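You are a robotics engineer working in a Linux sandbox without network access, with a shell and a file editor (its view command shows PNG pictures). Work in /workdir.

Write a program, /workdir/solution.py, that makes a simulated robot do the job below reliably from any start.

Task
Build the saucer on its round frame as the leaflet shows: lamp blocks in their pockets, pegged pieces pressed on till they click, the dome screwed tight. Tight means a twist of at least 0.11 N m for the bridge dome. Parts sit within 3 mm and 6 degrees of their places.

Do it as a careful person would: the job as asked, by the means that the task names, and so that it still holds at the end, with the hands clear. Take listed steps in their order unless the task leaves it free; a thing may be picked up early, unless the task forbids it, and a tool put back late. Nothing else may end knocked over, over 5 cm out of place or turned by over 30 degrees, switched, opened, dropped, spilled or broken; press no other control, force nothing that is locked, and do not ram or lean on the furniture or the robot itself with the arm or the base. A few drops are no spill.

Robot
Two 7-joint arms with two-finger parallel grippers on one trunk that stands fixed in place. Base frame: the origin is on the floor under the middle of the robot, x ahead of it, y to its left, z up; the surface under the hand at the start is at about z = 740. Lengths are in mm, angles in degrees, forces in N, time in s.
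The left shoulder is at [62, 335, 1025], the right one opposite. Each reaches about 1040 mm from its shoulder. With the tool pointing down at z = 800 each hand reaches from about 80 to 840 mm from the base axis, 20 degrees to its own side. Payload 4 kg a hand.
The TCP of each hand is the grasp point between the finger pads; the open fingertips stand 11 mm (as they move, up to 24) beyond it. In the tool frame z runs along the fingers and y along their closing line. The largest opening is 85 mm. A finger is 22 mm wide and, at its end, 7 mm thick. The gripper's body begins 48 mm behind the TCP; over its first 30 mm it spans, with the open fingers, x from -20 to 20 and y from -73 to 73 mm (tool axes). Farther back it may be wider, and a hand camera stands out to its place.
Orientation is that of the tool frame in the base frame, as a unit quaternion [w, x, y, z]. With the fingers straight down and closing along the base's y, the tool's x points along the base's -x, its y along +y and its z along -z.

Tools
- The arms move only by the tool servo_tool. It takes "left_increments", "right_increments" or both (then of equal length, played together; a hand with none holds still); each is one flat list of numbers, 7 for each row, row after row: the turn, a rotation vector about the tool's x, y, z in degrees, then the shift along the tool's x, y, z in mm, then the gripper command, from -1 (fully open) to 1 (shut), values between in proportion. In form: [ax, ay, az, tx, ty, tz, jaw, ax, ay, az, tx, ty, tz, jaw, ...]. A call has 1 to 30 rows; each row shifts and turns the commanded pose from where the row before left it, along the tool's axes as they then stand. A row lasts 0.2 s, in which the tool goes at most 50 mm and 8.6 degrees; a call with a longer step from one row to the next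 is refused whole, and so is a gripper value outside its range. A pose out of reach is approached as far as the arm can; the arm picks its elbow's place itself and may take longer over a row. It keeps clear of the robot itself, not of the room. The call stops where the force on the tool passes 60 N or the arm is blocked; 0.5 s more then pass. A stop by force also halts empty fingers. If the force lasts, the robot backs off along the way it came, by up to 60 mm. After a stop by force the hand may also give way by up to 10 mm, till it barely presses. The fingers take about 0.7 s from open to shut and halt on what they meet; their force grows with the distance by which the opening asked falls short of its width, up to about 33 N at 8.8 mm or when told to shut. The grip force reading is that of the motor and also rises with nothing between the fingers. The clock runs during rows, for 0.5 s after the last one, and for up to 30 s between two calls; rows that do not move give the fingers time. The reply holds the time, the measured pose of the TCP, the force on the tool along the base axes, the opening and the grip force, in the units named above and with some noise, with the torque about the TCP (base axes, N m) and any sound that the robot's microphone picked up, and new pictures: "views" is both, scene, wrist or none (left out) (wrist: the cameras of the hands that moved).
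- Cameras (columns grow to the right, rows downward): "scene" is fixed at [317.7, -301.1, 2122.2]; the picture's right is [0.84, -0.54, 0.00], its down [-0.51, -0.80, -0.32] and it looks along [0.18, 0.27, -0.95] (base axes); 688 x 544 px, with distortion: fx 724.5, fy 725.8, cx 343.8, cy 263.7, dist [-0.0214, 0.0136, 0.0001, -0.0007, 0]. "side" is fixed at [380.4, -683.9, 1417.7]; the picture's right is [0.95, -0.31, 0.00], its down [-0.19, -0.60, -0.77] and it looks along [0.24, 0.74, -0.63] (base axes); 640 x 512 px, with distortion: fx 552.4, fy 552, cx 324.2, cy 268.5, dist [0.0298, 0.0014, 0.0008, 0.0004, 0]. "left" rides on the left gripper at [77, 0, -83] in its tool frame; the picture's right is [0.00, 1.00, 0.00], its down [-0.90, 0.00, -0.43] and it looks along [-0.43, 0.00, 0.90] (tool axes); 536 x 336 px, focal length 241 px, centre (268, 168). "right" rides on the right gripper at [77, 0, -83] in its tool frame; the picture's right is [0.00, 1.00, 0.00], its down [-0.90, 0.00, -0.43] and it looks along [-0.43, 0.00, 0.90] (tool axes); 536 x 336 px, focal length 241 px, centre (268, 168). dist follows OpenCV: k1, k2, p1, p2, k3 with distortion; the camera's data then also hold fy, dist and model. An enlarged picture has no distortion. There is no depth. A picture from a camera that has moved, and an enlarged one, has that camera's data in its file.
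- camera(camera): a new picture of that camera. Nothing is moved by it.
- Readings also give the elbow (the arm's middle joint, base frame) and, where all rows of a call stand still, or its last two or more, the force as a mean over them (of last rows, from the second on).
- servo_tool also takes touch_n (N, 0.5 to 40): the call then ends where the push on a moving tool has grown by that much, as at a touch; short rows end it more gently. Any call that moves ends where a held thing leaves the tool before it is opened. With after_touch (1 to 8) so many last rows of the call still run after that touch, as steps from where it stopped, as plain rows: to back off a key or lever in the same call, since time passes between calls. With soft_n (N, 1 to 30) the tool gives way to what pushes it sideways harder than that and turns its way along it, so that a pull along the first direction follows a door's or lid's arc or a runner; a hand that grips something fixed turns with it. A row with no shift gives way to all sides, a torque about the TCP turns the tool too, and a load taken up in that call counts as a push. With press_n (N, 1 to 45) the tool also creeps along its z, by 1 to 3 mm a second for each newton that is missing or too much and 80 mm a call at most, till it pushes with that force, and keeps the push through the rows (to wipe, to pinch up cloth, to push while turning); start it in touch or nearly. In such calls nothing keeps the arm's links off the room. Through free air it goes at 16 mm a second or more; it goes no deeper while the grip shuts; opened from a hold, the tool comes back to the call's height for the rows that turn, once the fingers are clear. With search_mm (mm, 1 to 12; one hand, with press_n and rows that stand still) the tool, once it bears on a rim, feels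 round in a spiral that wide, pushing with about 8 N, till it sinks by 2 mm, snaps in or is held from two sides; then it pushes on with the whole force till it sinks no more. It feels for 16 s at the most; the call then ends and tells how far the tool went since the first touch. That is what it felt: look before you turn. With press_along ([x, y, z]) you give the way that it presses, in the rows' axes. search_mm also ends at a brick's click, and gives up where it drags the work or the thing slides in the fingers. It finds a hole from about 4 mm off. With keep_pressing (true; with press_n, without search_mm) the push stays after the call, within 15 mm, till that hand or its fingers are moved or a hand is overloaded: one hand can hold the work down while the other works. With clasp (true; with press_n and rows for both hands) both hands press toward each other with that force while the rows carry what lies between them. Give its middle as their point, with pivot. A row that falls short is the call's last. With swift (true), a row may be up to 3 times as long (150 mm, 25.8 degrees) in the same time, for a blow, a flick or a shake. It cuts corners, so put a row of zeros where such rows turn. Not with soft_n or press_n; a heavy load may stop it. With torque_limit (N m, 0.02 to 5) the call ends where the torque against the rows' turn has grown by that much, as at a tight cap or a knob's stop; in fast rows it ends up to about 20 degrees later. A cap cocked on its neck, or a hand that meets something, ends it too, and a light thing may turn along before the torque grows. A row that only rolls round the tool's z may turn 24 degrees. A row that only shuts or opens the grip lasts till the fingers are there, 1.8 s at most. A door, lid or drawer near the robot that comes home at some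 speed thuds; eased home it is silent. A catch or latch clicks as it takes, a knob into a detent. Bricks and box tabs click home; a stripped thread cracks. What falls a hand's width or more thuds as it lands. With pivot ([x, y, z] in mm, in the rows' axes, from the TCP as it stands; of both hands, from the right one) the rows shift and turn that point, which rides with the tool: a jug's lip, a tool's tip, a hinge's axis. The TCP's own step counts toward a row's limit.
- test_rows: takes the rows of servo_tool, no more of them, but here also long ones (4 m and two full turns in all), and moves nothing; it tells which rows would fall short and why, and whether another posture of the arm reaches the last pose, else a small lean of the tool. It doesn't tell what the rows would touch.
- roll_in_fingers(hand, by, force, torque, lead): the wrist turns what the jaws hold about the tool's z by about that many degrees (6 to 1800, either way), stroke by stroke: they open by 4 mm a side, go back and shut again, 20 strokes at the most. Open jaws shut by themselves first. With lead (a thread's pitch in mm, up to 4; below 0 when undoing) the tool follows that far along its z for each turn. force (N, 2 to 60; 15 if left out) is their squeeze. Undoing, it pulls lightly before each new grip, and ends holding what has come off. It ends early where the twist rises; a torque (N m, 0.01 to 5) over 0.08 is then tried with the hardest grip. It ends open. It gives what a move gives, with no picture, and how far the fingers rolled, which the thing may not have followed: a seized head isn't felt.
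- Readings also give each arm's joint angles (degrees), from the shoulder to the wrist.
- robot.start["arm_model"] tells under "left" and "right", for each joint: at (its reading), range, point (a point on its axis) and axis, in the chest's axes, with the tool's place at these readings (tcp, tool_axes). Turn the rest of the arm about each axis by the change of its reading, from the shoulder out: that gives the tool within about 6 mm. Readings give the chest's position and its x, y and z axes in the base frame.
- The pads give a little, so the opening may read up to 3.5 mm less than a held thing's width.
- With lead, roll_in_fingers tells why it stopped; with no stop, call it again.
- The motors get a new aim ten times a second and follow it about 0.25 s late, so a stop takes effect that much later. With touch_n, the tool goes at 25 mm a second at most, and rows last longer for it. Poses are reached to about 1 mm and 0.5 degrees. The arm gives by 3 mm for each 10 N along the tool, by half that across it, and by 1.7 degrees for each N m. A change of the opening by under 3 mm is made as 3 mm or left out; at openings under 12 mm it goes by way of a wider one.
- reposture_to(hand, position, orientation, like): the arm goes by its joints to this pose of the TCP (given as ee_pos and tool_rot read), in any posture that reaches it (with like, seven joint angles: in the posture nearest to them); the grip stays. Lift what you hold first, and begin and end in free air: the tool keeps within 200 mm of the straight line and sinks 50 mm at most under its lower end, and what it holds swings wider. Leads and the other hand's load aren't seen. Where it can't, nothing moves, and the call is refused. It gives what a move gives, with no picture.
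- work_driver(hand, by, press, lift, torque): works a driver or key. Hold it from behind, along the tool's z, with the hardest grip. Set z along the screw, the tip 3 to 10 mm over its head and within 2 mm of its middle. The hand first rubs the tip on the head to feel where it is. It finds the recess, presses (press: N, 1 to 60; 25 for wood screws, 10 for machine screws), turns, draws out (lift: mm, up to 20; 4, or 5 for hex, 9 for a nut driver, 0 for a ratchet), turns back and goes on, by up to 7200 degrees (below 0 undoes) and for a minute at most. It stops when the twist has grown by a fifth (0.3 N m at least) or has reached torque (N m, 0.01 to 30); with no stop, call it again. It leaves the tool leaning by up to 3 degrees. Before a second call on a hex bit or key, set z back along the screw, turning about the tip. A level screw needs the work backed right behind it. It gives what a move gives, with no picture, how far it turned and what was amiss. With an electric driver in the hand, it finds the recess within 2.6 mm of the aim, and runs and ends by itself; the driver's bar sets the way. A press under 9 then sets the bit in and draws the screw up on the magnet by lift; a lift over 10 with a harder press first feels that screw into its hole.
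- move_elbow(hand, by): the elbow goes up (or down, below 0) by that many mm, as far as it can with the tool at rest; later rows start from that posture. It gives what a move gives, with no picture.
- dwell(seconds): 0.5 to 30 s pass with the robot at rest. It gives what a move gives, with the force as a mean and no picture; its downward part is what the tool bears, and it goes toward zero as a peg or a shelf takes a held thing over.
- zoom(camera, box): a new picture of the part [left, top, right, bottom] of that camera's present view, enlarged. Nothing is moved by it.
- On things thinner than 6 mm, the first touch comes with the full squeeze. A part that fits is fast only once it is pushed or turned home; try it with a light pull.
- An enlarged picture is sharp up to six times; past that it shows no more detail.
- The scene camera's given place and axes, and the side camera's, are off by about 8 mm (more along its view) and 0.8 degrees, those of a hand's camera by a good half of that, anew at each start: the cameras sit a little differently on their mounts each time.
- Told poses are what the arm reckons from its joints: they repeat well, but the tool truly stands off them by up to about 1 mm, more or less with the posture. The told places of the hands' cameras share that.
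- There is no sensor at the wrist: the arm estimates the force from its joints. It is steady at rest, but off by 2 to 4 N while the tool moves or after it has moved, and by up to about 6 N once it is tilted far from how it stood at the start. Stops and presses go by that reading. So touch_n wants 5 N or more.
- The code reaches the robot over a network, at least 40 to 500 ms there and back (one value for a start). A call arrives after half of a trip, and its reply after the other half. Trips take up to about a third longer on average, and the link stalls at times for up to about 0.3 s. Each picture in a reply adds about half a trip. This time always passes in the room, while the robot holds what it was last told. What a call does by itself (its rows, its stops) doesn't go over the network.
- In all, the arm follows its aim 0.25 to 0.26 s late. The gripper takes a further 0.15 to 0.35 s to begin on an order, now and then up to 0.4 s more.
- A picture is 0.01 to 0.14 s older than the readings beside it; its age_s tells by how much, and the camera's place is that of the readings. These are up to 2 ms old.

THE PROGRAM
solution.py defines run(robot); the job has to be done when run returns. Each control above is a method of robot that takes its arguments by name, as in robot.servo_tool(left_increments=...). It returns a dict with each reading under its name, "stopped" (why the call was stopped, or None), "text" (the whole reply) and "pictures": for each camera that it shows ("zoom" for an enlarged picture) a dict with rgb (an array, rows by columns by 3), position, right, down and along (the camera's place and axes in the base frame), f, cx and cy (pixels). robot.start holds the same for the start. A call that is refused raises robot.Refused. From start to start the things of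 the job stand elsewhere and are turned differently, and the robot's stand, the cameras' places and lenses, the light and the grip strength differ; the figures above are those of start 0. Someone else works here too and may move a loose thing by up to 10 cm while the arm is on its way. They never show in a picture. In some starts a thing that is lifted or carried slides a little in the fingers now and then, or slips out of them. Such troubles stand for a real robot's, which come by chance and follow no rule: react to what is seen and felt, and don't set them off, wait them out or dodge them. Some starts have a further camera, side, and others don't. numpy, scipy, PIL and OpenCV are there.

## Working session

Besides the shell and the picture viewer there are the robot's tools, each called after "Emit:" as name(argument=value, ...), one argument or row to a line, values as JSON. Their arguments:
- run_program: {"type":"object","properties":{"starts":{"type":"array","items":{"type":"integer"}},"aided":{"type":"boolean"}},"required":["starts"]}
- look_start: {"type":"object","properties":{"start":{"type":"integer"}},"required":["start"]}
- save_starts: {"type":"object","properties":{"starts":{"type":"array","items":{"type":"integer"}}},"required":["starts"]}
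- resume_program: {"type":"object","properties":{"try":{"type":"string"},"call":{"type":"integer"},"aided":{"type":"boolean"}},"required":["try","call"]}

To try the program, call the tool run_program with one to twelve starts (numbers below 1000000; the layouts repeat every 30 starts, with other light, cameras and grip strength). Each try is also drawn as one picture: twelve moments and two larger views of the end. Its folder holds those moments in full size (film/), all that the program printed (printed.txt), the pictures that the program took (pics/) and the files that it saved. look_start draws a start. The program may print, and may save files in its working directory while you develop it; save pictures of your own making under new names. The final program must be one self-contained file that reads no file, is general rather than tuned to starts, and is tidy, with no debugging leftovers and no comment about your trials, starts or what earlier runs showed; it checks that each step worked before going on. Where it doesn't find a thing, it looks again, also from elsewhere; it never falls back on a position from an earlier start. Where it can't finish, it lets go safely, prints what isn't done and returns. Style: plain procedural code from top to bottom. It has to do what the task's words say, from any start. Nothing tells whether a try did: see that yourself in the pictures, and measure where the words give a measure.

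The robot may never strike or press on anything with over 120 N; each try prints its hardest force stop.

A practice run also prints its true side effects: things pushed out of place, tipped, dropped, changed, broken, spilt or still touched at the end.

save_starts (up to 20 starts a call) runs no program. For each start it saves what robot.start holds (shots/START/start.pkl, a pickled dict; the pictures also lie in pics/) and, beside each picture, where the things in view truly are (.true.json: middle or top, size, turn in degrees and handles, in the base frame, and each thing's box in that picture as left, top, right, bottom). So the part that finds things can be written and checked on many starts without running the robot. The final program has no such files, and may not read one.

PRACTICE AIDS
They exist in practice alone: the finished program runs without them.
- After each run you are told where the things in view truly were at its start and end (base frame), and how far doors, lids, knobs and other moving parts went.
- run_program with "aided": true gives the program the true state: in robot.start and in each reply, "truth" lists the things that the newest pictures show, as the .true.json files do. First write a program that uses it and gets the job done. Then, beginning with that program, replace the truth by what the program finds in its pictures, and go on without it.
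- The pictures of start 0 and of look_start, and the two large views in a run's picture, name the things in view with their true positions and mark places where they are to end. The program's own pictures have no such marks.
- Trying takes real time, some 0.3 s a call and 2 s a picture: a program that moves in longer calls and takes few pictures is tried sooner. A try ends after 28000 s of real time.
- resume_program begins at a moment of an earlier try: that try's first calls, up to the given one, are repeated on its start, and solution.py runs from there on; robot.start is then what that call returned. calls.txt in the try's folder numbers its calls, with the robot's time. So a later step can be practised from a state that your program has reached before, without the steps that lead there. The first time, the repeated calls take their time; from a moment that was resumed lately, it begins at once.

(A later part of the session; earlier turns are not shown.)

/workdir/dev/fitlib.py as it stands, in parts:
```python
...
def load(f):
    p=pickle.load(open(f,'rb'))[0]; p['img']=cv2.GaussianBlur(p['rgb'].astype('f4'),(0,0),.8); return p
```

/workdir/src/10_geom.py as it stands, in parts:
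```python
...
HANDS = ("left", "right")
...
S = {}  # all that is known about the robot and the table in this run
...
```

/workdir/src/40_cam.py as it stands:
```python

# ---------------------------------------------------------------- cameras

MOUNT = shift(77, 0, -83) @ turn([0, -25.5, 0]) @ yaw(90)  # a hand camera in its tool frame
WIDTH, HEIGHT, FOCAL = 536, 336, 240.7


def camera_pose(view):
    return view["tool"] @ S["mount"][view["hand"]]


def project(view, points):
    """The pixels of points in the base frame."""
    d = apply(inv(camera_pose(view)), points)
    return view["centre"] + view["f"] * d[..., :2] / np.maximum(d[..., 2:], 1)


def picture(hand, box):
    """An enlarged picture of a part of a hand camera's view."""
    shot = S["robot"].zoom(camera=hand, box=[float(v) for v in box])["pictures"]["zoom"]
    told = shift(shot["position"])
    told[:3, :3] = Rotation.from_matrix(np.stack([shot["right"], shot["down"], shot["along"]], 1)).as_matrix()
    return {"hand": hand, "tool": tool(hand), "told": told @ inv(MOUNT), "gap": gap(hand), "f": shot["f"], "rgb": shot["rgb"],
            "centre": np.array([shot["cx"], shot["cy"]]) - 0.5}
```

Emit:
run_program(
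  starts=[18,20,22,23,26,4,5,21,28,29,15,11],
)

```text
start 18: the program ran to its end; ended at 33 s after 20 calls; force stops 0; side effects: none; picture: runs/009_start18/film.png
truly, at the start (base frame, mm): window lamp block middle [356.0, 65.0, 756.0], turned 0.0 degrees; window lamp block middle [376.0, 23.0, 756.0], turned 131.0 degrees; window lamp block middle [333.0, 26.0, 756.0], turned 26.0 degrees; window lamp block middle [319.0, -70.0, 752.0], turned 19.0 degrees; window lamp block middle [361.0, -26.0, 756.0], turned -157.0 degrees; window lamp block middle [319.0, -126.0, 752.0], turned -38.0 degrees; bridge tower middle [545.0, -390.0, 768.0], turned -90.0 degrees; red hatch deck panel middle [488.0, 174.0, 757.0], turned -126.0 degrees; yellow hatch deck panel middle [347.0, 321.0, 757.0], turned -156.0 degrees; blue hatch deck panel middle [672.0, 326.0, 754.0], turned 75.0 degrees; green hatch deck panel middle [486.0, 318.0, 757.0], turned 64.0 degrees; orange hatch deck panel middle [634.0, 185.0, 757.0], turned 18.0 degrees; black hatch deck panel middle [390.0, 170.0, 757.0], turned -53.0 degrees; purple band hull piece middle [610.0, -236.0, 764.0], turned -156.0 degrees; white band hull piece middle [317.0, -378.0, 761.0], turned -85.0 degrees; teal band hull piece middle [404.0, -242.0, 764.0], turned 156.0 degrees
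truly, at the end (base frame, mm): window lamp block middle [356.0, 65.0, 756.0], turned 0.0 degrees; window lamp block middle [376.0, 23.0, 756.0], turned 131.0 degrees; window lamp block middle [333.0, 26.0, 756.0], turned 26.0 degrees; window lamp block middle [319.0, -70.0, 752.0], turned 19.0 degrees; window lamp block middle [361.0, -26.0, 756.0], turned -157.0 degrees; window lamp block middle [319.0, -126.0, 752.0], turned -38.0 degrees; bridge tower middle [545.0, -390.0, 768.0], turned -90.0 degrees; red hatch deck panel middle [488.0, 174.0, 757.0], turned -126.0 degrees; yellow hatch deck panel middle [347.0, 321.0, 757.0], turned -156.0 degrees; blue hatch deck panel middle [672.0, 326.0, 754.0], turned 75.0 degrees; green hatch deck panel middle [486.0, 318.0, 757.0], turned 64.0 degrees; orange hatch deck panel middle [634.0, 185.0, 757.0], turned 18.0 degrees; black hatch deck panel middle [390.0, 170.0, 757.0], turned -53.0 degrees; purple band hull piece middle [610.0, -236.0, 764.0], turned -156.0 degrees; white band hull piece middle [317.0, -378.0, 761.0], turned -85.0 degrees; teal band hull piece middle [404.0, -242.0, 764.0], turned 156.0 degrees

start 20: the program ran to its end; ended at 33 s after 20 calls; force stops 0; side effects: none; picture: runs/009_start20/film.png
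truly, at the start (base frame, mm): window lamp block middle [365.0, 153.0, 756.0], turned -115.0 degrees; window lamp block middle [317.0, 59.0, 746.0], turned -110.0 degrees; window lamp block middle [317.0, 151.0, 744.0], turned -91.0 degrees; window lamp block middle [329.0, 110.0, 756.0], turned 63.0 degrees; window lamp block middle [364.0, -55.0, 756.0], turned -21.0 degrees; window lamp block middle [317.0, -93.0, 744.0], turned 89.0 degrees; bridge tower middle [562.0, -378.0, 764.0], turned 170.0 degrees; red hatch deck panel middle [488.0, 274.0, 757.0], turned -126.0 degrees; yellow hatch deck panel middle [385.0, 413.0, 757.0], turned 178.0 degrees; blue hatch deck panel middle [619.0, 426.0, 757.0], turned 54.0 degrees; green hatch deck panel middle [486.0, 418.0, 757.0], turned 64.0 degrees; orange hatch deck panel middle [663.0, 283.0, 754.0], turned 170.0 degrees; black hatch deck panel middle [390.0, 270.0, 757.0], turned -53.0 degrees; purple band hull piece middle [647.0, -116.0, 764.0], turned -80.0 degrees; white band hull piece middle [351.0, -204.0, 764.0], turned 175.0 degrees; teal band hull piece middle [500.0, -140.0, 764.0], turned 59.0 degrees
truly, at the end (base frame, mm): window lamp block middle [365.0, 153.0, 756.0], turned -115.0 degrees; window lamp block middle [317.0, 59.0, 746.0], turned -110.0 degrees; window lamp block middle [317.0, 151.0, 744.0], turned -91.0 degrees; window lamp block middle [329.0, 110.0, 756.0], turned 63.0 degrees; window lamp block middle [364.0, -55.0, 756.0], turned -21.0 degrees; window lamp block middle [317.0, -93.0, 744.0], turned 89.0 degrees; bridge tower middle [562.0, -378.0, 764.0], turned 170.0 degrees; red hatch deck panel middle [488.0, 274.0, 757.0], turned -126.0 degrees; yellow hatch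 deck panel middle [385.0, 413.0, 757.0], turned 178.0 degrees; blue hatch deck panel middle [619.0, 426.0, 757.0], turned 54.0 degrees; green hatch deck panel middle [486.0, 418.0, 757.0], turned 64.0 degrees; orange hatch deck panel middle [663.0, 283.0, 754.0], turned 170.0 degrees; black hatch deck panel middle [390.0, 270.0, 757.0], turned -53.0 degrees; purple band hull piece middle [647.0, -116.0, 764.0], turned -80.0 degrees; white band hull piece middle [351.0, -204.0, 764.0], turned 175.0 degrees; teal band hull piece middle [500.0, -140.0, 764.0], turned 59.0 degrees

start 22: the program ran to its end; ended at 38 s after 20 calls; force stops 0; side effects: none; picture: runs/009_start22/film.png
truly, at the start (base frame, mm): window lamp block middle [437.0, 66.0, 756.0], turned 31.0 degrees; window lamp block middle [456.0, 23.0, 756.0], turned 0.0 degrees; window lamp block middle [419.0, 7.0, 746.0], turned -105.0 degrees; window lamp block middle [463.0, -44.0, 756.0], turned 48.0 degrees; window lamp block middle [413.0, -229.0, 746.0], turned -128.0 degrees; window lamp block middle [413.0, -301.0, 744.0], turned 50.0 degrees; bridge tower middle [492.0, -431.0, 768.0], turned -166.0 degrees; red hatch deck panel middle [588.0, 174.0, 757.0], turned -126.0 degrees; yellow hatch deck panel middle [434.0, 379.0, 753.0], turned 129.0 degrees; blue hatch deck panel middle [772.0, 303.0, 754.0], turned 165.0 degrees; green hatch deck panel middle [568.0, 327.0, 757.0], turned -92.0 degrees; orange hatch deck panel middle [681.0, 171.0, 757.0], turned 8.0 degrees; black hatch deck panel middle [442.0, 189.0, 757.0], turned 130.0 degrees; purple band hull piece middle [811.0, -366.0, 754.0], turned -112.0 degrees; white band hull piece middle [490.0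, -254.0, 764.0], turned 87.0 degrees; teal band hull piece middle [587.0, -255.0, 764.0], turned -22.0 degrees
truly, at the end (base frame, mm): window lamp block middle [437.0, 66.0, 756.0], turned 31.0 degrees; window lamp block middle [456.0, 23.0, 756.0], turned 0.0 degrees; window lamp block middle [419.0, 7.0, 746.0], turned -105.0 degrees; window lamp block middle [463.0, -44.0, 756.0], turned 48.0 degrees; window lamp block middle [413.0, -229.0, 746.0], turned -128.0 degrees; window lamp block middle [413.0, -301.0, 744.0], turned 50.0 degrees; bridge tower middle [492.0, -431.0, 768.0], turned -166.0 degrees; red hatch deck panel middle [588.0, 174.0, 757.0], turned -126.0 degrees; yellow hatch deck panel middle [434.0, 379.0, 753.0], turned 129.0 degrees; blue hatch deck panel middle [772.0, 303.0, 754.0], turned 165.0 degrees; green hatch deck panel middle [568.0, 327.0, 757.0], turned -92.0 degrees; orange hatch deck panel middle [681.0, 171.0, 757.0], turned 8.0 degrees; black hatch deck panel middle [442.0, 189.0, 757.0], turned 130.0 degrees; purple band hull piece middle [811.0, -366.0, 754.0], turned -112.0 degrees; white band hull piece middle [490.0, -254.0, 764.0], turned 87.0 degrees; teal band hull piece middle [587.0, -255.0, 764.0], turned -22.0 degrees

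start 23: the program ran to its end; ended at 36 s after 20 calls; force stops 0; side effects: none; picture: runs/009_start23/film.png
truly, at the start (base frame, mm): window lamp block middle [351.0, 109.0, 744.0], turned 50.0 degrees; window lamp block middle [427.0, 177.0, 756.0], turned 50.0 degrees; window lamp block middle [364.0, 3.0, 744.0], turned -104.0 degrees; window lamp block middle [369.0, 348.0, 744.0], turned 88.0 degrees; window lamp block middle [367.0, -272.0, 751.0], turned -21.0 degrees; window lamp block middle [353.0, 63.0, 744.0], turned 59.0 degrees; bridge tower middle [571.0, -296.0, 768.0], turned 111.0 degrees; red hatch deck panel middle [538.0, 274.0, 757.0], turned -126.0 degrees; yellow hatch deck panel middle [407.0, 454.0, 757.0], turned 113.0 degrees; blue hatch deck panel middle [688.0, 466.0, 757.0], turned -113.0 degrees; green hatch deck panel middle [536.0, 418.0, 757.0], turned 64.0 degrees; orange hatch deck panel middle [675.0, 316.0, 757.0], turned -67.0 degrees; black hatch deck panel middle [385.0, 264.0, 757.0], turned -11.0 degrees; purple band hull piece middle [677.0, -245.0, 764.0], turned -84.0 degrees; white band hull piece middle [419.0, -171.0, 764.0], turned 72.0 degrees; teal band hull piece middle [537.0, -155.0, 764.0], turned -22.0 degrees
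truly, at the end (base frame, mm): window lamp block middle [351.0, 109.0, 744.0], turned 50.0 degrees; window lamp block middle [427.0, 177.0, 756.0], turned 50.0 degrees; window lamp block middle [364.0, 3.0, 744.0], turned -104.0 degrees; window lamp block middle [369.0, 348.0, 744.0], turned 88.0 degrees; window lamp block middle [367.0, -272.0, 751.0], turned -21.0 degrees; window lamp block middle [353.0, 63.0, 744.0], turned 59.0 degrees; bridge tower middle [571.0, -296.0, 768.0], turned 111.0 degrees; red hatch deck panel middle [538.0, 274.0, 757.0], turned -126.0 degrees; yellow hatch deck panel middle [407.0, 454.0, 757.0], turned 113.0 degrees; blue hatch deck panel middle [688.0, 466.0, 757.0], turned -113.0 degrees; green hatch deck panel middle [536.0, 418.0, 757.0], turned 64.0 degrees; orange hatch deck panel middle [675.0, 316.0, 757.0], turned -67.0 degrees; black hatch deck panel middle [385.0, 264.0, 757.0], turned -11.0 degrees; purple band hull piece middle [677.0, -245.0, 764.0], turned -84.0 degrees; white band hull piece middle [419.0, -171.0, 764.0], turned 72.0 degrees; teal band hull piece middle [537.0, -155.0, 764.0], turned -22.0 degrees

start 26: the program ran to its end; ended at 28 s after 20 calls; force stops 0; side effects: none; picture: runs/009_start26/film.png
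truly, at the start (base frame, mm): window lamp block middle [315.0, 44.0, 756.0], turned 176.0 degrees; window lamp block middle [306.0, 123.0, 756.0], turned 0.0 degrees; window lamp block middle [306.0, 81.0, 756.0], turned 0.0 degrees; window lamp block middle [268.0, 51.0, 752.0], turned -36.0 degrees; window lamp block middle [323.0, 159.0, 756.0], turned 22.0 degrees; window lamp block middle [259.0, 122.0, 744.0], turned 59.0 degrees; bridge tower middle [413.0, -282.0, 768.0], turned 48.0 degrees; red hatch deck panel middle [438.0, 274.0, 757.0], turned -126.0 degrees; yellow hatch deck panel middle [328.0, 489.0, 756.0], turned 176.0 degrees; blue hatch deck panel middle [584.0, 416.0, 757.0], turned 4.0 degrees; green hatch deck panel middle [428.0, 417.0, 757.0], turned 171.0 degrees; orange hatch deck panel middle [602.0, 236.0, 757.0], turned 100.0 degrees; black hatch deck panel middle [294.0, 277.0, 757.0], turned -129.0 degrees; purple band hull piece middle [592.0, -149.0, 764.0], turned -1.0 degrees; white band hull piece middle [289.0, -135.0, 764.0], turned 62.0 degrees; teal band hull piece middle [394.0, -129.0, 764.0], turned 172.0 degrees
truly, at the end (base frame, mm): window lamp block middle [315.0, 44.0, 756.0], turned 176.0 degrees; window lamp block middle [306.0, 123.0, 756.0], turned 0.0 degrees; window lamp block middle [306.0, 81.0, 756.0], turned 0.0 degrees; window lamp block middle [268.0, 51.0, 752.0], turned -36.0 degrees; window lamp block middle [323.0, 159.0, 756.0], turned 22.0 degrees; window lamp block middle [259.0, 122.0, 744.0], turned 59.0 degrees; bridge tower middle [413.0, -282.0, 768.0], turned 48.0 degrees; red hatch deck panel middle [438.0, 274.0, 757.0], turned -126.0 degrees; yellow hatch deck panel middle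 [328.0, 489.0, 756.0], turned 176.0 degrees; blue hatch deck panel middle [584.0, 416.0, 757.0], turned 4.0 degrees; green hatch deck panel middle [428.0, 417.0, 757.0], turned 171.0 degrees; orange hatch deck panel middle [602.0, 236.0, 757.0], turned 100.0 degrees; black hatch deck panel middle [294.0, 277.0, 757.0], turned -129.0 degrees; purple band hull piece middle [592.0, -149.0, 764.0], turned -1.0 degrees; white band hull piece middle [289.0, -135.0, 764.0], turned 62.0 degrees; teal band hull piece middle [394.0, -129.0, 764.0], turned 172.0 degrees

start 4: the program ran to its end; ended at 29 s after 20 calls; force stops 0; side effects: none; picture: runs/009_start4/film.png
truly, at the start (base frame, mm): window lamp block middle [455.0, 89.0, 756.0], turned -89.0 degrees; window lamp block middle [419.0, -57.0, 744.0], turned 104.0 degrees; window lamp block middle [456.0, 31.0, 756.0], turned 0.0 degrees; window lamp block middle [457.0, -101.0, 756.0], turned -89.0 degrees; window lamp block middle [508.0, -221.0, 756.0], turned 47.0 degrees; window lamp block middle [488.0, -161.0, 756.0], turned 55.0 degrees; bridge tower middle [657.0, -400.0, 768.0], turned -127.0 degrees; red hatch deck panel middle [588.0, 224.0, 757.0], turned -126.0 degrees; yellow hatch deck panel middle [485.0, 363.0, 757.0], turned 178.0 degrees; blue hatch deck panel middle [684.0, 357.0, 757.0], turned 115.0 degrees; green hatch deck panel middle [586.0, 368.0, 757.0], turned 64.0 degrees; orange hatch deck panel middle [734.0, 188.0, 757.0], turned -94.0 degrees; black hatch deck panel middle [490.0, 220.0, 757.0], turned -53.0 degrees; purple band hull piece middle [710.0, -215.0, 764.0], turned -101.0 degrees; white band hull piece middle [416.0, -207.0, 761.0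], turned -82.0 degrees; teal band hull piece middle [587.0, -205.0, 764.0], turned -22.0 degrees
truly, at the end (base frame, mm): window lamp block middle [455.0, 89.0, 756.0], turned -89.0 degrees; window lamp block middle [419.0, -57.0, 744.0], turned 104.0 degrees; window lamp block middle [456.0, 31.0, 756.0], turned 0.0 degrees; window lamp block middle [457.0, -101.0, 756.0], turned -89.0 degrees; window lamp block middle [508.0, -221.0, 756.0], turned 47.0 degrees; window lamp block middle [488.0, -161.0, 756.0], turned 55.0 degrees; bridge tower middle [657.0, -400.0, 768.0], turned -127.0 degrees; red hatch deck panel middle [588.0, 224.0, 757.0], turned -126.0 degrees; yellow hatch deck panel middle [485.0, 363.0, 757.0], turned 178.0 degrees; blue hatch deck panel middle [684.0, 357.0, 757.0], turned 115.0 degrees; green hatch deck panel middle [586.0, 368.0, 757.0], turned 64.0 degrees; orange hatch deck panel middle [734.0, 188.0, 757.0], turned -94.0 degrees; black hatch deck panel middle [490.0, 220.0, 757.0], turned -53.0 degrees; purple band hull piece middle [710.0, -215.0, 764.0], turned -101.0 degrees; white band hull piece middle [416.0, -207.0, 761.0], turned -82.0 degrees; teal band hull piece middle [587.0, -205.0, 764.0], turned -22.0 degrees

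start 5: the program ran to its end; ended at 31 s after 20 calls; force stops 0; side effects: none; picture: runs/009_start5/film.png
truly, at the start (base frame, mm): window lamp block middle [391.0, -42.0, 756.0], turned 8.0 degrees; window lamp block middle [371.0, -102.0, 753.0], turned -23.0 degrees; window lamp block middle [364.0, 70.0, 744.0], turned -18.0 degrees; window lamp block middle [412.0, 128.0, 756.0], turned 63.0 degrees; window lamp block middle [406.0, -3.0, 756.0], turned 0.0 degrees; window lamp block middle [366.0, 4.0, 744.0], turned 85.0 degrees; bridge tower middle [425.0, -320.0, 768.0], turned -179.0 degrees; red hatch deck panel middle [538.0, 274.0, 757.0], turned -126.0 degrees; yellow hatch deck panel middle [435.0, 413.0, 757.0], turned 178.0 degrees; blue hatch deck panel middle [665.0, 418.0, 757.0], turned -39.0 degrees; green hatch deck panel middle [536.0, 418.0, 757.0], turned 64.0 degrees; orange hatch deck panel middle [688.0, 284.0, 757.0], turned -65.0 degrees; black hatch deck panel middle [440.0, 270.0, 757.0], turned -53.0 degrees; purple band hull piece middle [676.0, -140.0, 764.0], turned 119.0 degrees; white band hull piece middle [439.0, -155.0, 764.0], turned 87.0 degrees; teal band hull piece middle [537.0, -155.0, 764.0], turned -22.0 degrees
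truly, at the end (base frame, mm): window lamp block middle [391.0, -42.0, 756.0], turned 8.0 degrees; window lamp block middle [371.0, -102.0, 753.0], turned -23.0 degrees; window lamp block middle [364.0, 70.0, 744.0], turned -18.0 degrees; window lamp block middle [412.0, 128.0, 756.0], turned 63.0 degrees; window lamp block middle [406.0, -3.0, 756.0], turned 0.0 degrees; window lamp block middle [366.0, 4.0, 744.0], turned 85.0 degrees; bridge tower middle [425.0, -320.0, 768.0], turned -179.0 degrees; red hatch deck panel middle [538.0, 274.0, 757.0], turned -126.0 degrees; yellow hatch deck panel middle [435.0, 413.0, 757.0], turned 178.0 degrees; blue hatch deck panel middle [665.0, 418.0, 757.0], turned -39.0 degrees; green hatch deck panel middle [536.0, 418.0, 757.0], turned 64.0 degrees; orange hatch deck panel middle [688.0, 284.0, 757.0], turned -65.0 degrees; black hatch deck panel middle [440.0, 270.0, 757.0], turned -53.0 degrees; purple band hull piece middle [676.0, -140.0, 764.0], turned 119.0 degrees; white band hull piece middle [439.0, -155.0, 764.0], turned 87.0 degrees; teal band hull piece middle [537.0, -155.0, 764.0], turned -22.0 degrees

start 21: the program ran to its end; ended at 29 s after 21 calls; force stops 0; side effects: none; picture: runs/009_start21/film.png
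truly, at the start (base frame, mm): window lamp block middle [502.0, 420.0, 756.0], turned 19.0 degrees; window lamp block middle [330.0, 136.0, 756.0], turned -75.0 degrees; window lamp block middle [375.0, 118.0, 756.0], turned 15.0 degrees; window lamp block middle [332.0, -224.0, 756.0], turned 174.0 degrees; window lamp block middle [379.0, 218.0, 756.0], turned -100.0 degrees; window lamp block middle [337.0, 4.0, 756.0], turned -89.0 degrees; bridge tower middle [545.0, -240.0, 768.0], turned -90.0 degrees; red hatch deck panel middle [488.0, 324.0, 757.0], turned -126.0 degrees; yellow hatch deck panel middle [343.0, 516.0, 757.0], turned 140.0 degrees; blue hatch deck panel middle [633.0, 479.0, 757.0], turned 176.0 degrees; green hatch deck panel middle [507.0, 537.0, 756.0], turned -155.0 degrees; orange hatch deck panel middle [581.0, 320.0, 757.0], turned 8.0 degrees; black hatch deck panel middle [390.0, 320.0, 757.0], turned -53.0 degrees; purple band hull piece middle [638.0, -77.0, 764.0], turned -77.0 degrees; white band hull piece middle [379.0, -85.0, 764.0], turned -73.0 degrees; teal band hull piece middle [487.0, -105.0, 764.0], turned -22.0 degrees
truly, at the end (base frame, mm): window lamp block middle [502.0, 420.0, 756.0], turned 19.0 degrees; window lamp block middle [330.0, 136.0, 756.0], turned -75.0 degrees; window lamp block middle [375.0, 118.0, 756.0], turned 15.0 degrees; window lamp block middle [332.0, -224.0, 756.0], turned 174.0 degrees; window lamp block middle [379.0, 218.0, 756.0], turned -100.0 degrees; window lamp block middle [337.0, 4.0, 756.0], turned -89.0 degrees; bridge tower middle [545.0, -240.0, 768.0], turned -90.0 degrees; red hatch deck panel middle [488.0, 324.0, 757.0], turned -126.0 degrees; yellow hatch deck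 panel middle [343.0, 516.0, 757.0], turned 140.0 degrees; blue hatch deck panel middle [633.0, 479.0, 757.0], turned 176.0 degrees; green hatch deck panel middle [507.0, 537.0, 756.0], turned -155.0 degrees; orange hatch deck panel middle [581.0, 320.0, 757.0], turned 8.0 degrees; black hatch deck panel middle [390.0, 320.0, 757.0], turned -53.0 degrees; purple band hull piece middle [638.0, -77.0, 764.0], turned -77.0 degrees; white band hull piece middle [379.0, -85.0, 764.0], turned -73.0 degrees; teal band hull piece middle [487.0, -105.0, 764.0], turned -22.0 degrees

start 28: the program ran to its end; ended at 30 s after 21 calls; force stops 0; side effects: none; picture: runs/009_start28/film.png
truly, at the start (base frame, mm): window lamp block middle [368.0, 320.0, 756.0], turned 51.0 degrees; window lamp block middle [359.0, 39.0, 756.0], turned 62.0 degrees; window lamp block middle [341.0, -24.0, 756.0], turned -85.0 degrees; window lamp block middle [357.0, -57.0, 756.0], turned 0.0 degrees; window lamp block middle [323.0, -63.0, 746.0], turned -91.0 degrees; window lamp block middle [317.0, -286.0, 744.0], turned -66.0 degrees; bridge tower middle [545.0, -340.0, 768.0], turned -90.0 degrees; red hatch deck panel middle [467.0, 198.0, 757.0], turned 84.0 degrees; yellow hatch deck panel middle [345.0, 434.0, 755.0], turned 139.0 degrees; blue hatch deck panel middle [663.0, 368.0, 754.0], turned 121.0 degrees; green hatch deck panel middle [486.0, 368.0, 757.0], turned 64.0 degrees; orange hatch deck panel middle [631.0, 205.0, 757.0], turned 50.0 degrees; black hatch deck panel middle [339.0, 191.0, 757.0], turned -170.0 degrees; purple band hull piece middle [578.0, -236.0, 764.0], turned -27.0 degrees; white band hull piece middle [368.0, -190.0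, 764.0], turned -76.0 degrees; teal band hull piece middle [461.0, -206.0, 764.0], turned 179.0 degrees
truly, at the end (base frame, mm): window lamp block middle [368.0, 320.0, 756.0], turned 51.0 degrees; window lamp block middle [359.0, 39.0, 756.0], turned 62.0 degrees; window lamp block middle [341.0, -24.0, 756.0], turned -85.0 degrees; window lamp block middle [357.0, -57.0, 756.0], turned 0.0 degrees; window lamp block middle [323.0, -63.0, 746.0], turned -91.0 degrees; window lamp block middle [317.0, -286.0, 744.0], turned -66.0 degrees; bridge tower middle [545.0, -340.0, 768.0], turned -90.0 degrees; red hatch deck panel middle [467.0, 198.0, 757.0], turned 84.0 degrees; yellow hatch deck panel middle [345.0, 434.0, 755.0], turned 139.0 degrees; blue hatch deck panel middle [663.0, 368.0, 754.0], turned 121.0 degrees; green hatch deck panel middle [486.0, 368.0, 757.0], turned 64.0 degrees; orange hatch deck panel middle [631.0, 205.0, 757.0], turned 50.0 degrees; black hatch deck panel middle [339.0, 191.0, 757.0], turned -170.0 degrees; purple band hull piece middle [578.0, -236.0, 764.0], turned -27.0 degrees; white band hull piece middle [368.0, -190.0, 764.0], turned -76.0 degrees; teal band hull piece middle [461.0, -206.0, 764.0], turned 179.0 degrees

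start 29: the program ran to its end; ended at 34 s after 20 calls; force stops 0; side effects: none; picture: runs/009_start29/film.png
truly, at the start (base frame, mm): window lamp block middle [466.0, 279.0, 744.0], turned 113.0 degrees; window lamp block middle [514.0, 11.0, 756.0], turned -174.0 degrees; window lamp block middle [466.0, -156.0, 746.0], turned -71.0 degrees; window lamp block middle [462.0, 73.0, 752.0], turned -111.0 degrees; window lamp block middle [506.0, -103.0, 756.0], turned 0.0 degrees; window lamp block middle [480.0, -253.0, 756.0], turned -43.0 degrees; bridge tower middle [695.0, -390.0, 768.0], turned -90.0 degrees; red hatch deck panel middle [638.0, 174.0, 757.0], turned -126.0 degrees; yellow hatch deck panel middle [476.0, 378.0, 754.0], turned 178.0 degrees; blue hatch deck panel middle [792.0, 307.0, 757.0], turned 51.0 degrees; green hatch deck panel middle [636.0, 318.0, 757.0], turned 64.0 degrees; orange hatch deck panel middle [731.0, 171.0, 757.0], turned 8.0 degrees; black hatch deck panel middle [503.0, 184.0, 757.0], turned -109.0 degrees; purple band hull piece middle [766.0, -250.0, 764.0], turned 115.0 degrees; white band hull piece middle [540.0, -254.0, 764.0], turned 87.0 degrees; teal band hull piece middle [637.0, -255.0, 764.0], turned -22.0 degrees
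truly, at the end (base frame, mm): window lamp block middle [466.0, 279.0, 744.0], turned 113.0 degrees; window lamp block middle [514.0, 11.0, 756.0], turned -174.0 degrees; window lamp block middle [466.0, -156.0, 746.0], turned -71.0 degrees; window lamp block middle [462.0, 73.0, 752.0], turned -111.0 degrees; window lamp block middle [506.0, -103.0, 756.0], turned 0.0 degrees; window lamp block middle [480.0, -253.0, 756.0], turned -43.0 degrees; bridge tower middle [695.0, -390.0, 768.0], turned -90.0 degrees; red hatch deck panel middle [638.0, 174.0, 757.0], turned -126.0 degrees; yellow hatch deck panel middle [476.0, 378.0, 754.0], turned 178.0 degrees; blue hatch deck panel middle [792.0, 307.0, 757.0], turned 51.0 degrees; green hatch deck panel middle [636.0, 318.0, 757.0], turned 64.0 degrees; orange hatch deck panel middle [731.0, 171.0, 757.0], turned 8.0 degrees; black hatch deck panel middle [503.0, 184.0, 757.0], turned -109.0 degrees; purple band hull piece middle [766.0, -250.0, 764.0], turned 115.0 degrees; white band hull piece middle [540.0, -254.0, 764.0], turned 87.0 degrees; teal band hull piece middle [637.0, -255.0, 764.0], turned -22.0 degrees

start 15: the program ran to its end; ended at 31 s after 20 calls; force stops 0; side effects: none; picture: runs/009_start15/film.png
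truly, at the start (base frame, mm): window lamp block middle [483.0, 54.0, 756.0], turned 24.0 degrees; window lamp block middle [525.0, 0.0, 756.0], turned 71.0 degrees; window lamp block middle [515.0, 141.0, 756.0], turned -158.0 degrees; window lamp block middle [484.0, 26.0, 756.0], turned -168.0 degrees; window lamp block middle [471.0, -214.0, 753.0], turned -146.0 degrees; window lamp block middle [506.0, -45.0, 756.0], turned 0.0 degrees; bridge tower middle [730.0, -280.0, 768.0], turned -164.0 degrees; red hatch deck panel middle [616.0, 267.0, 757.0], turned 87.0 degrees; yellow hatch deck panel middle [535.0, 413.0, 757.0], turned 178.0 degrees; blue hatch deck panel middle [810.0, 439.0, 755.0], turned -105.0 degrees; green hatch deck panel middle [647.0, 406.0, 757.0], turned 95.0 degrees; orange hatch deck panel middle [769.0, 309.0, 757.0], turned -175.0 degrees; black hatch deck panel middle [484.0, 254.0, 757.0], turned -32.0 degrees; purple band hull piece middle [789.0, -136.0, 764.0], turned 141.0 degrees; white band hull piece middle [540.0, -154.0, 764.0], turned 87.0 degrees; teal band hull piece middle [637.0, -155.0, 764.0], turned -22.0 degrees
truly, at the end (base frame, mm): window lamp block middle [483.0, 54.0, 756.0], turned 24.0 degrees; window lamp block middle [525.0, 0.0, 756.0], turned 71.0 degrees; window lamp block middle [515.0, 141.0, 756.0], turned -158.0 degrees; window lamp block middle [484.0, 26.0, 756.0], turned -168.0 degrees; window lamp block middle [471.0, -214.0, 753.0], turned -146.0 degrees; window lamp block middle [506.0, -45.0, 756.0], turned 0.0 degrees; bridge tower middle [730.0, -280.0, 768.0], turned -164.0 degrees; red hatch deck panel middle [616.0, 267.0, 757.0], turned 87.0 degrees; yellow hatch deck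 panel middle [535.0, 413.0, 757.0], turned 178.0 degrees; blue hatch deck panel middle [810.0, 439.0, 755.0], turned -105.0 degrees; green hatch deck panel middle [647.0, 406.0, 757.0], turned 95.0 degrees; orange hatch deck panel middle [769.0, 309.0, 757.0], turned -175.0 degrees; black hatch deck panel middle [484.0, 254.0, 757.0], turned -32.0 degrees; purple band hull piece middle [789.0, -136.0, 764.0], turned 141.0 degrees; white band hull piece middle [540.0, -154.0, 764.0], turned 87.0 degrees; teal band hull piece middle [637.0, -155.0, 764.0], turned -22.0 degrees

start 11: the program ran to its end; ended at 27 s after 20 calls; force stops 0; side effects: none; picture: runs/009_start11/film.png
truly, at the start (base frame, mm): window lamp block middle [369.0, 52.0, 746.0], turned 95.0 degrees; window lamp block middle [405.0, 97.0, 756.0], turned -121.0 degrees; window lamp block middle [406.0, 31.0, 756.0], turned 0.0 degrees; window lamp block middle [403.0, -43.0, 756.0], turned 83.0 degrees; window lamp block middle [368.0, -40.0, 752.0], turned -147.0 degrees; window lamp block middle [371.0, -82.0, 753.0], turned -166.0 degrees; bridge tower middle [518.0, -423.0, 765.0], turned 93.0 degrees; red hatch deck panel middle [538.0, 224.0, 757.0], turned -126.0 degrees; yellow hatch deck panel middle [405.0, 360.0, 757.0], turned 77.0 degrees; blue hatch deck panel middle [671.0, 380.0, 757.0], turned 55.0 degrees; green hatch deck panel middle [535.0, 397.0, 757.0], turned -159.0 degrees; orange hatch deck panel middle [674.0, 246.0, 757.0], turned 66.0 degrees; black hatch deck panel middle [440.0, 220.0, 757.0], turned -53.0 degrees; purple band hull piece middle [637.0, -205.0, 764.0], turned -155.0 degrees; white band hull piece middle [401.0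, -189.0, 764.0], turned 137.0 degrees; teal band hull piece middle [537.0, -205.0, 764.0], turned -22.0 degrees
truly, at the end (base frame, mm): window lamp block middle [369.0, 52.0, 746.0], turned 95.0 degrees; window lamp block middle [405.0, 97.0, 756.0], turned -121.0 degrees; window lamp block middle [406.0, 31.0, 756.0], turned 0.0 degrees; window lamp block middle [403.0, -43.0, 756.0], turned 83.0 degrees; window lamp block middle [368.0, -40.0, 752.0], turned -147.0 degrees; window lamp block middle [371.0, -82.0, 753.0], turned -166.0 degrees; bridge tower middle [518.0, -423.0, 765.0], turned 93.0 degrees; red hatch deck panel middle [538.0, 224.0, 757.0], turned -126.0 degrees; yellow hatch deck panel middle [405.0, 360.0, 757.0], turned 77.0 degrees; blue hatch deck panel middle [671.0, 380.0, 757.0], turned 55.0 degrees; green hatch deck panel middle [535.0, 397.0, 757.0], turned -159.0 degrees; orange hatch deck panel middle [674.0, 246.0, 757.0], turned 66.0 degrees; black hatch deck panel middle [440.0, 220.0, 757.0], turned -53.0 degrees; purple band hull piece middle [637.0, -205.0, 764.0], turned -155.0 degrees; white band hull piece middle [401.0, -189.0, 764.0], turned 137.0 degrees; teal band hull piece middle [537.0, -205.0, 764.0], turned -22.0 degrees
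```

```bash
cd /workdir
cat > dev/ortho.py <<'EOF'
import pickle,sys,glob
exec(''.join(open(f).read() for f in ['src/10_geom.py','src/20_arm.py','src/30_move.py','src/40_cam.py']))
S['mount']={h:MOUNT for h in HANDS}
def mosaic(V,k=1.0,x0=950,x1=200,y0=660,y1=-660):
    X,Y=np.meshgrid(np.arange(x0,x1,-k),np.arange(y0,y1,-k),indexing='ij'); P=np.stack([X,Y,0*X+758],-1)
    out=np.zeros(X.shape+(3,),np.uint8); best=np.full(X.shape,1e9)
    for v in V:
        uv=project(v,P).astype('f4'); c=camera_pose(v)[:3,3]
        d=np.hypot(X-c[0],Y-c[1]); ok=(uv>1).all(-1)&(uv<[534,334]).all(-1)&(d<best)
        im=cv2.remap(v['rgb'],uv[...,0],uv[...,1],cv2.INTER_LINEAR); out[ok]=im[ok]; best[ok]=d[ok]
    return out[:,:,::-1]
if __name__=='__main__':
    ims=[mosaic(pickle.load(open(f'runs/009_start{s}/survey.pkl','rb')),1.0,860,240,-150,-580) for s in (18,20,22,23,26,4,5,21,28,29,15,11)]
    cv2.imwrite('v/a.png',np.vstack([np.hstack(ims[k:k+4]) for k in(0,4,8)]))
EOF
python3 dev/ortho.py
```

```text
(no output)
```

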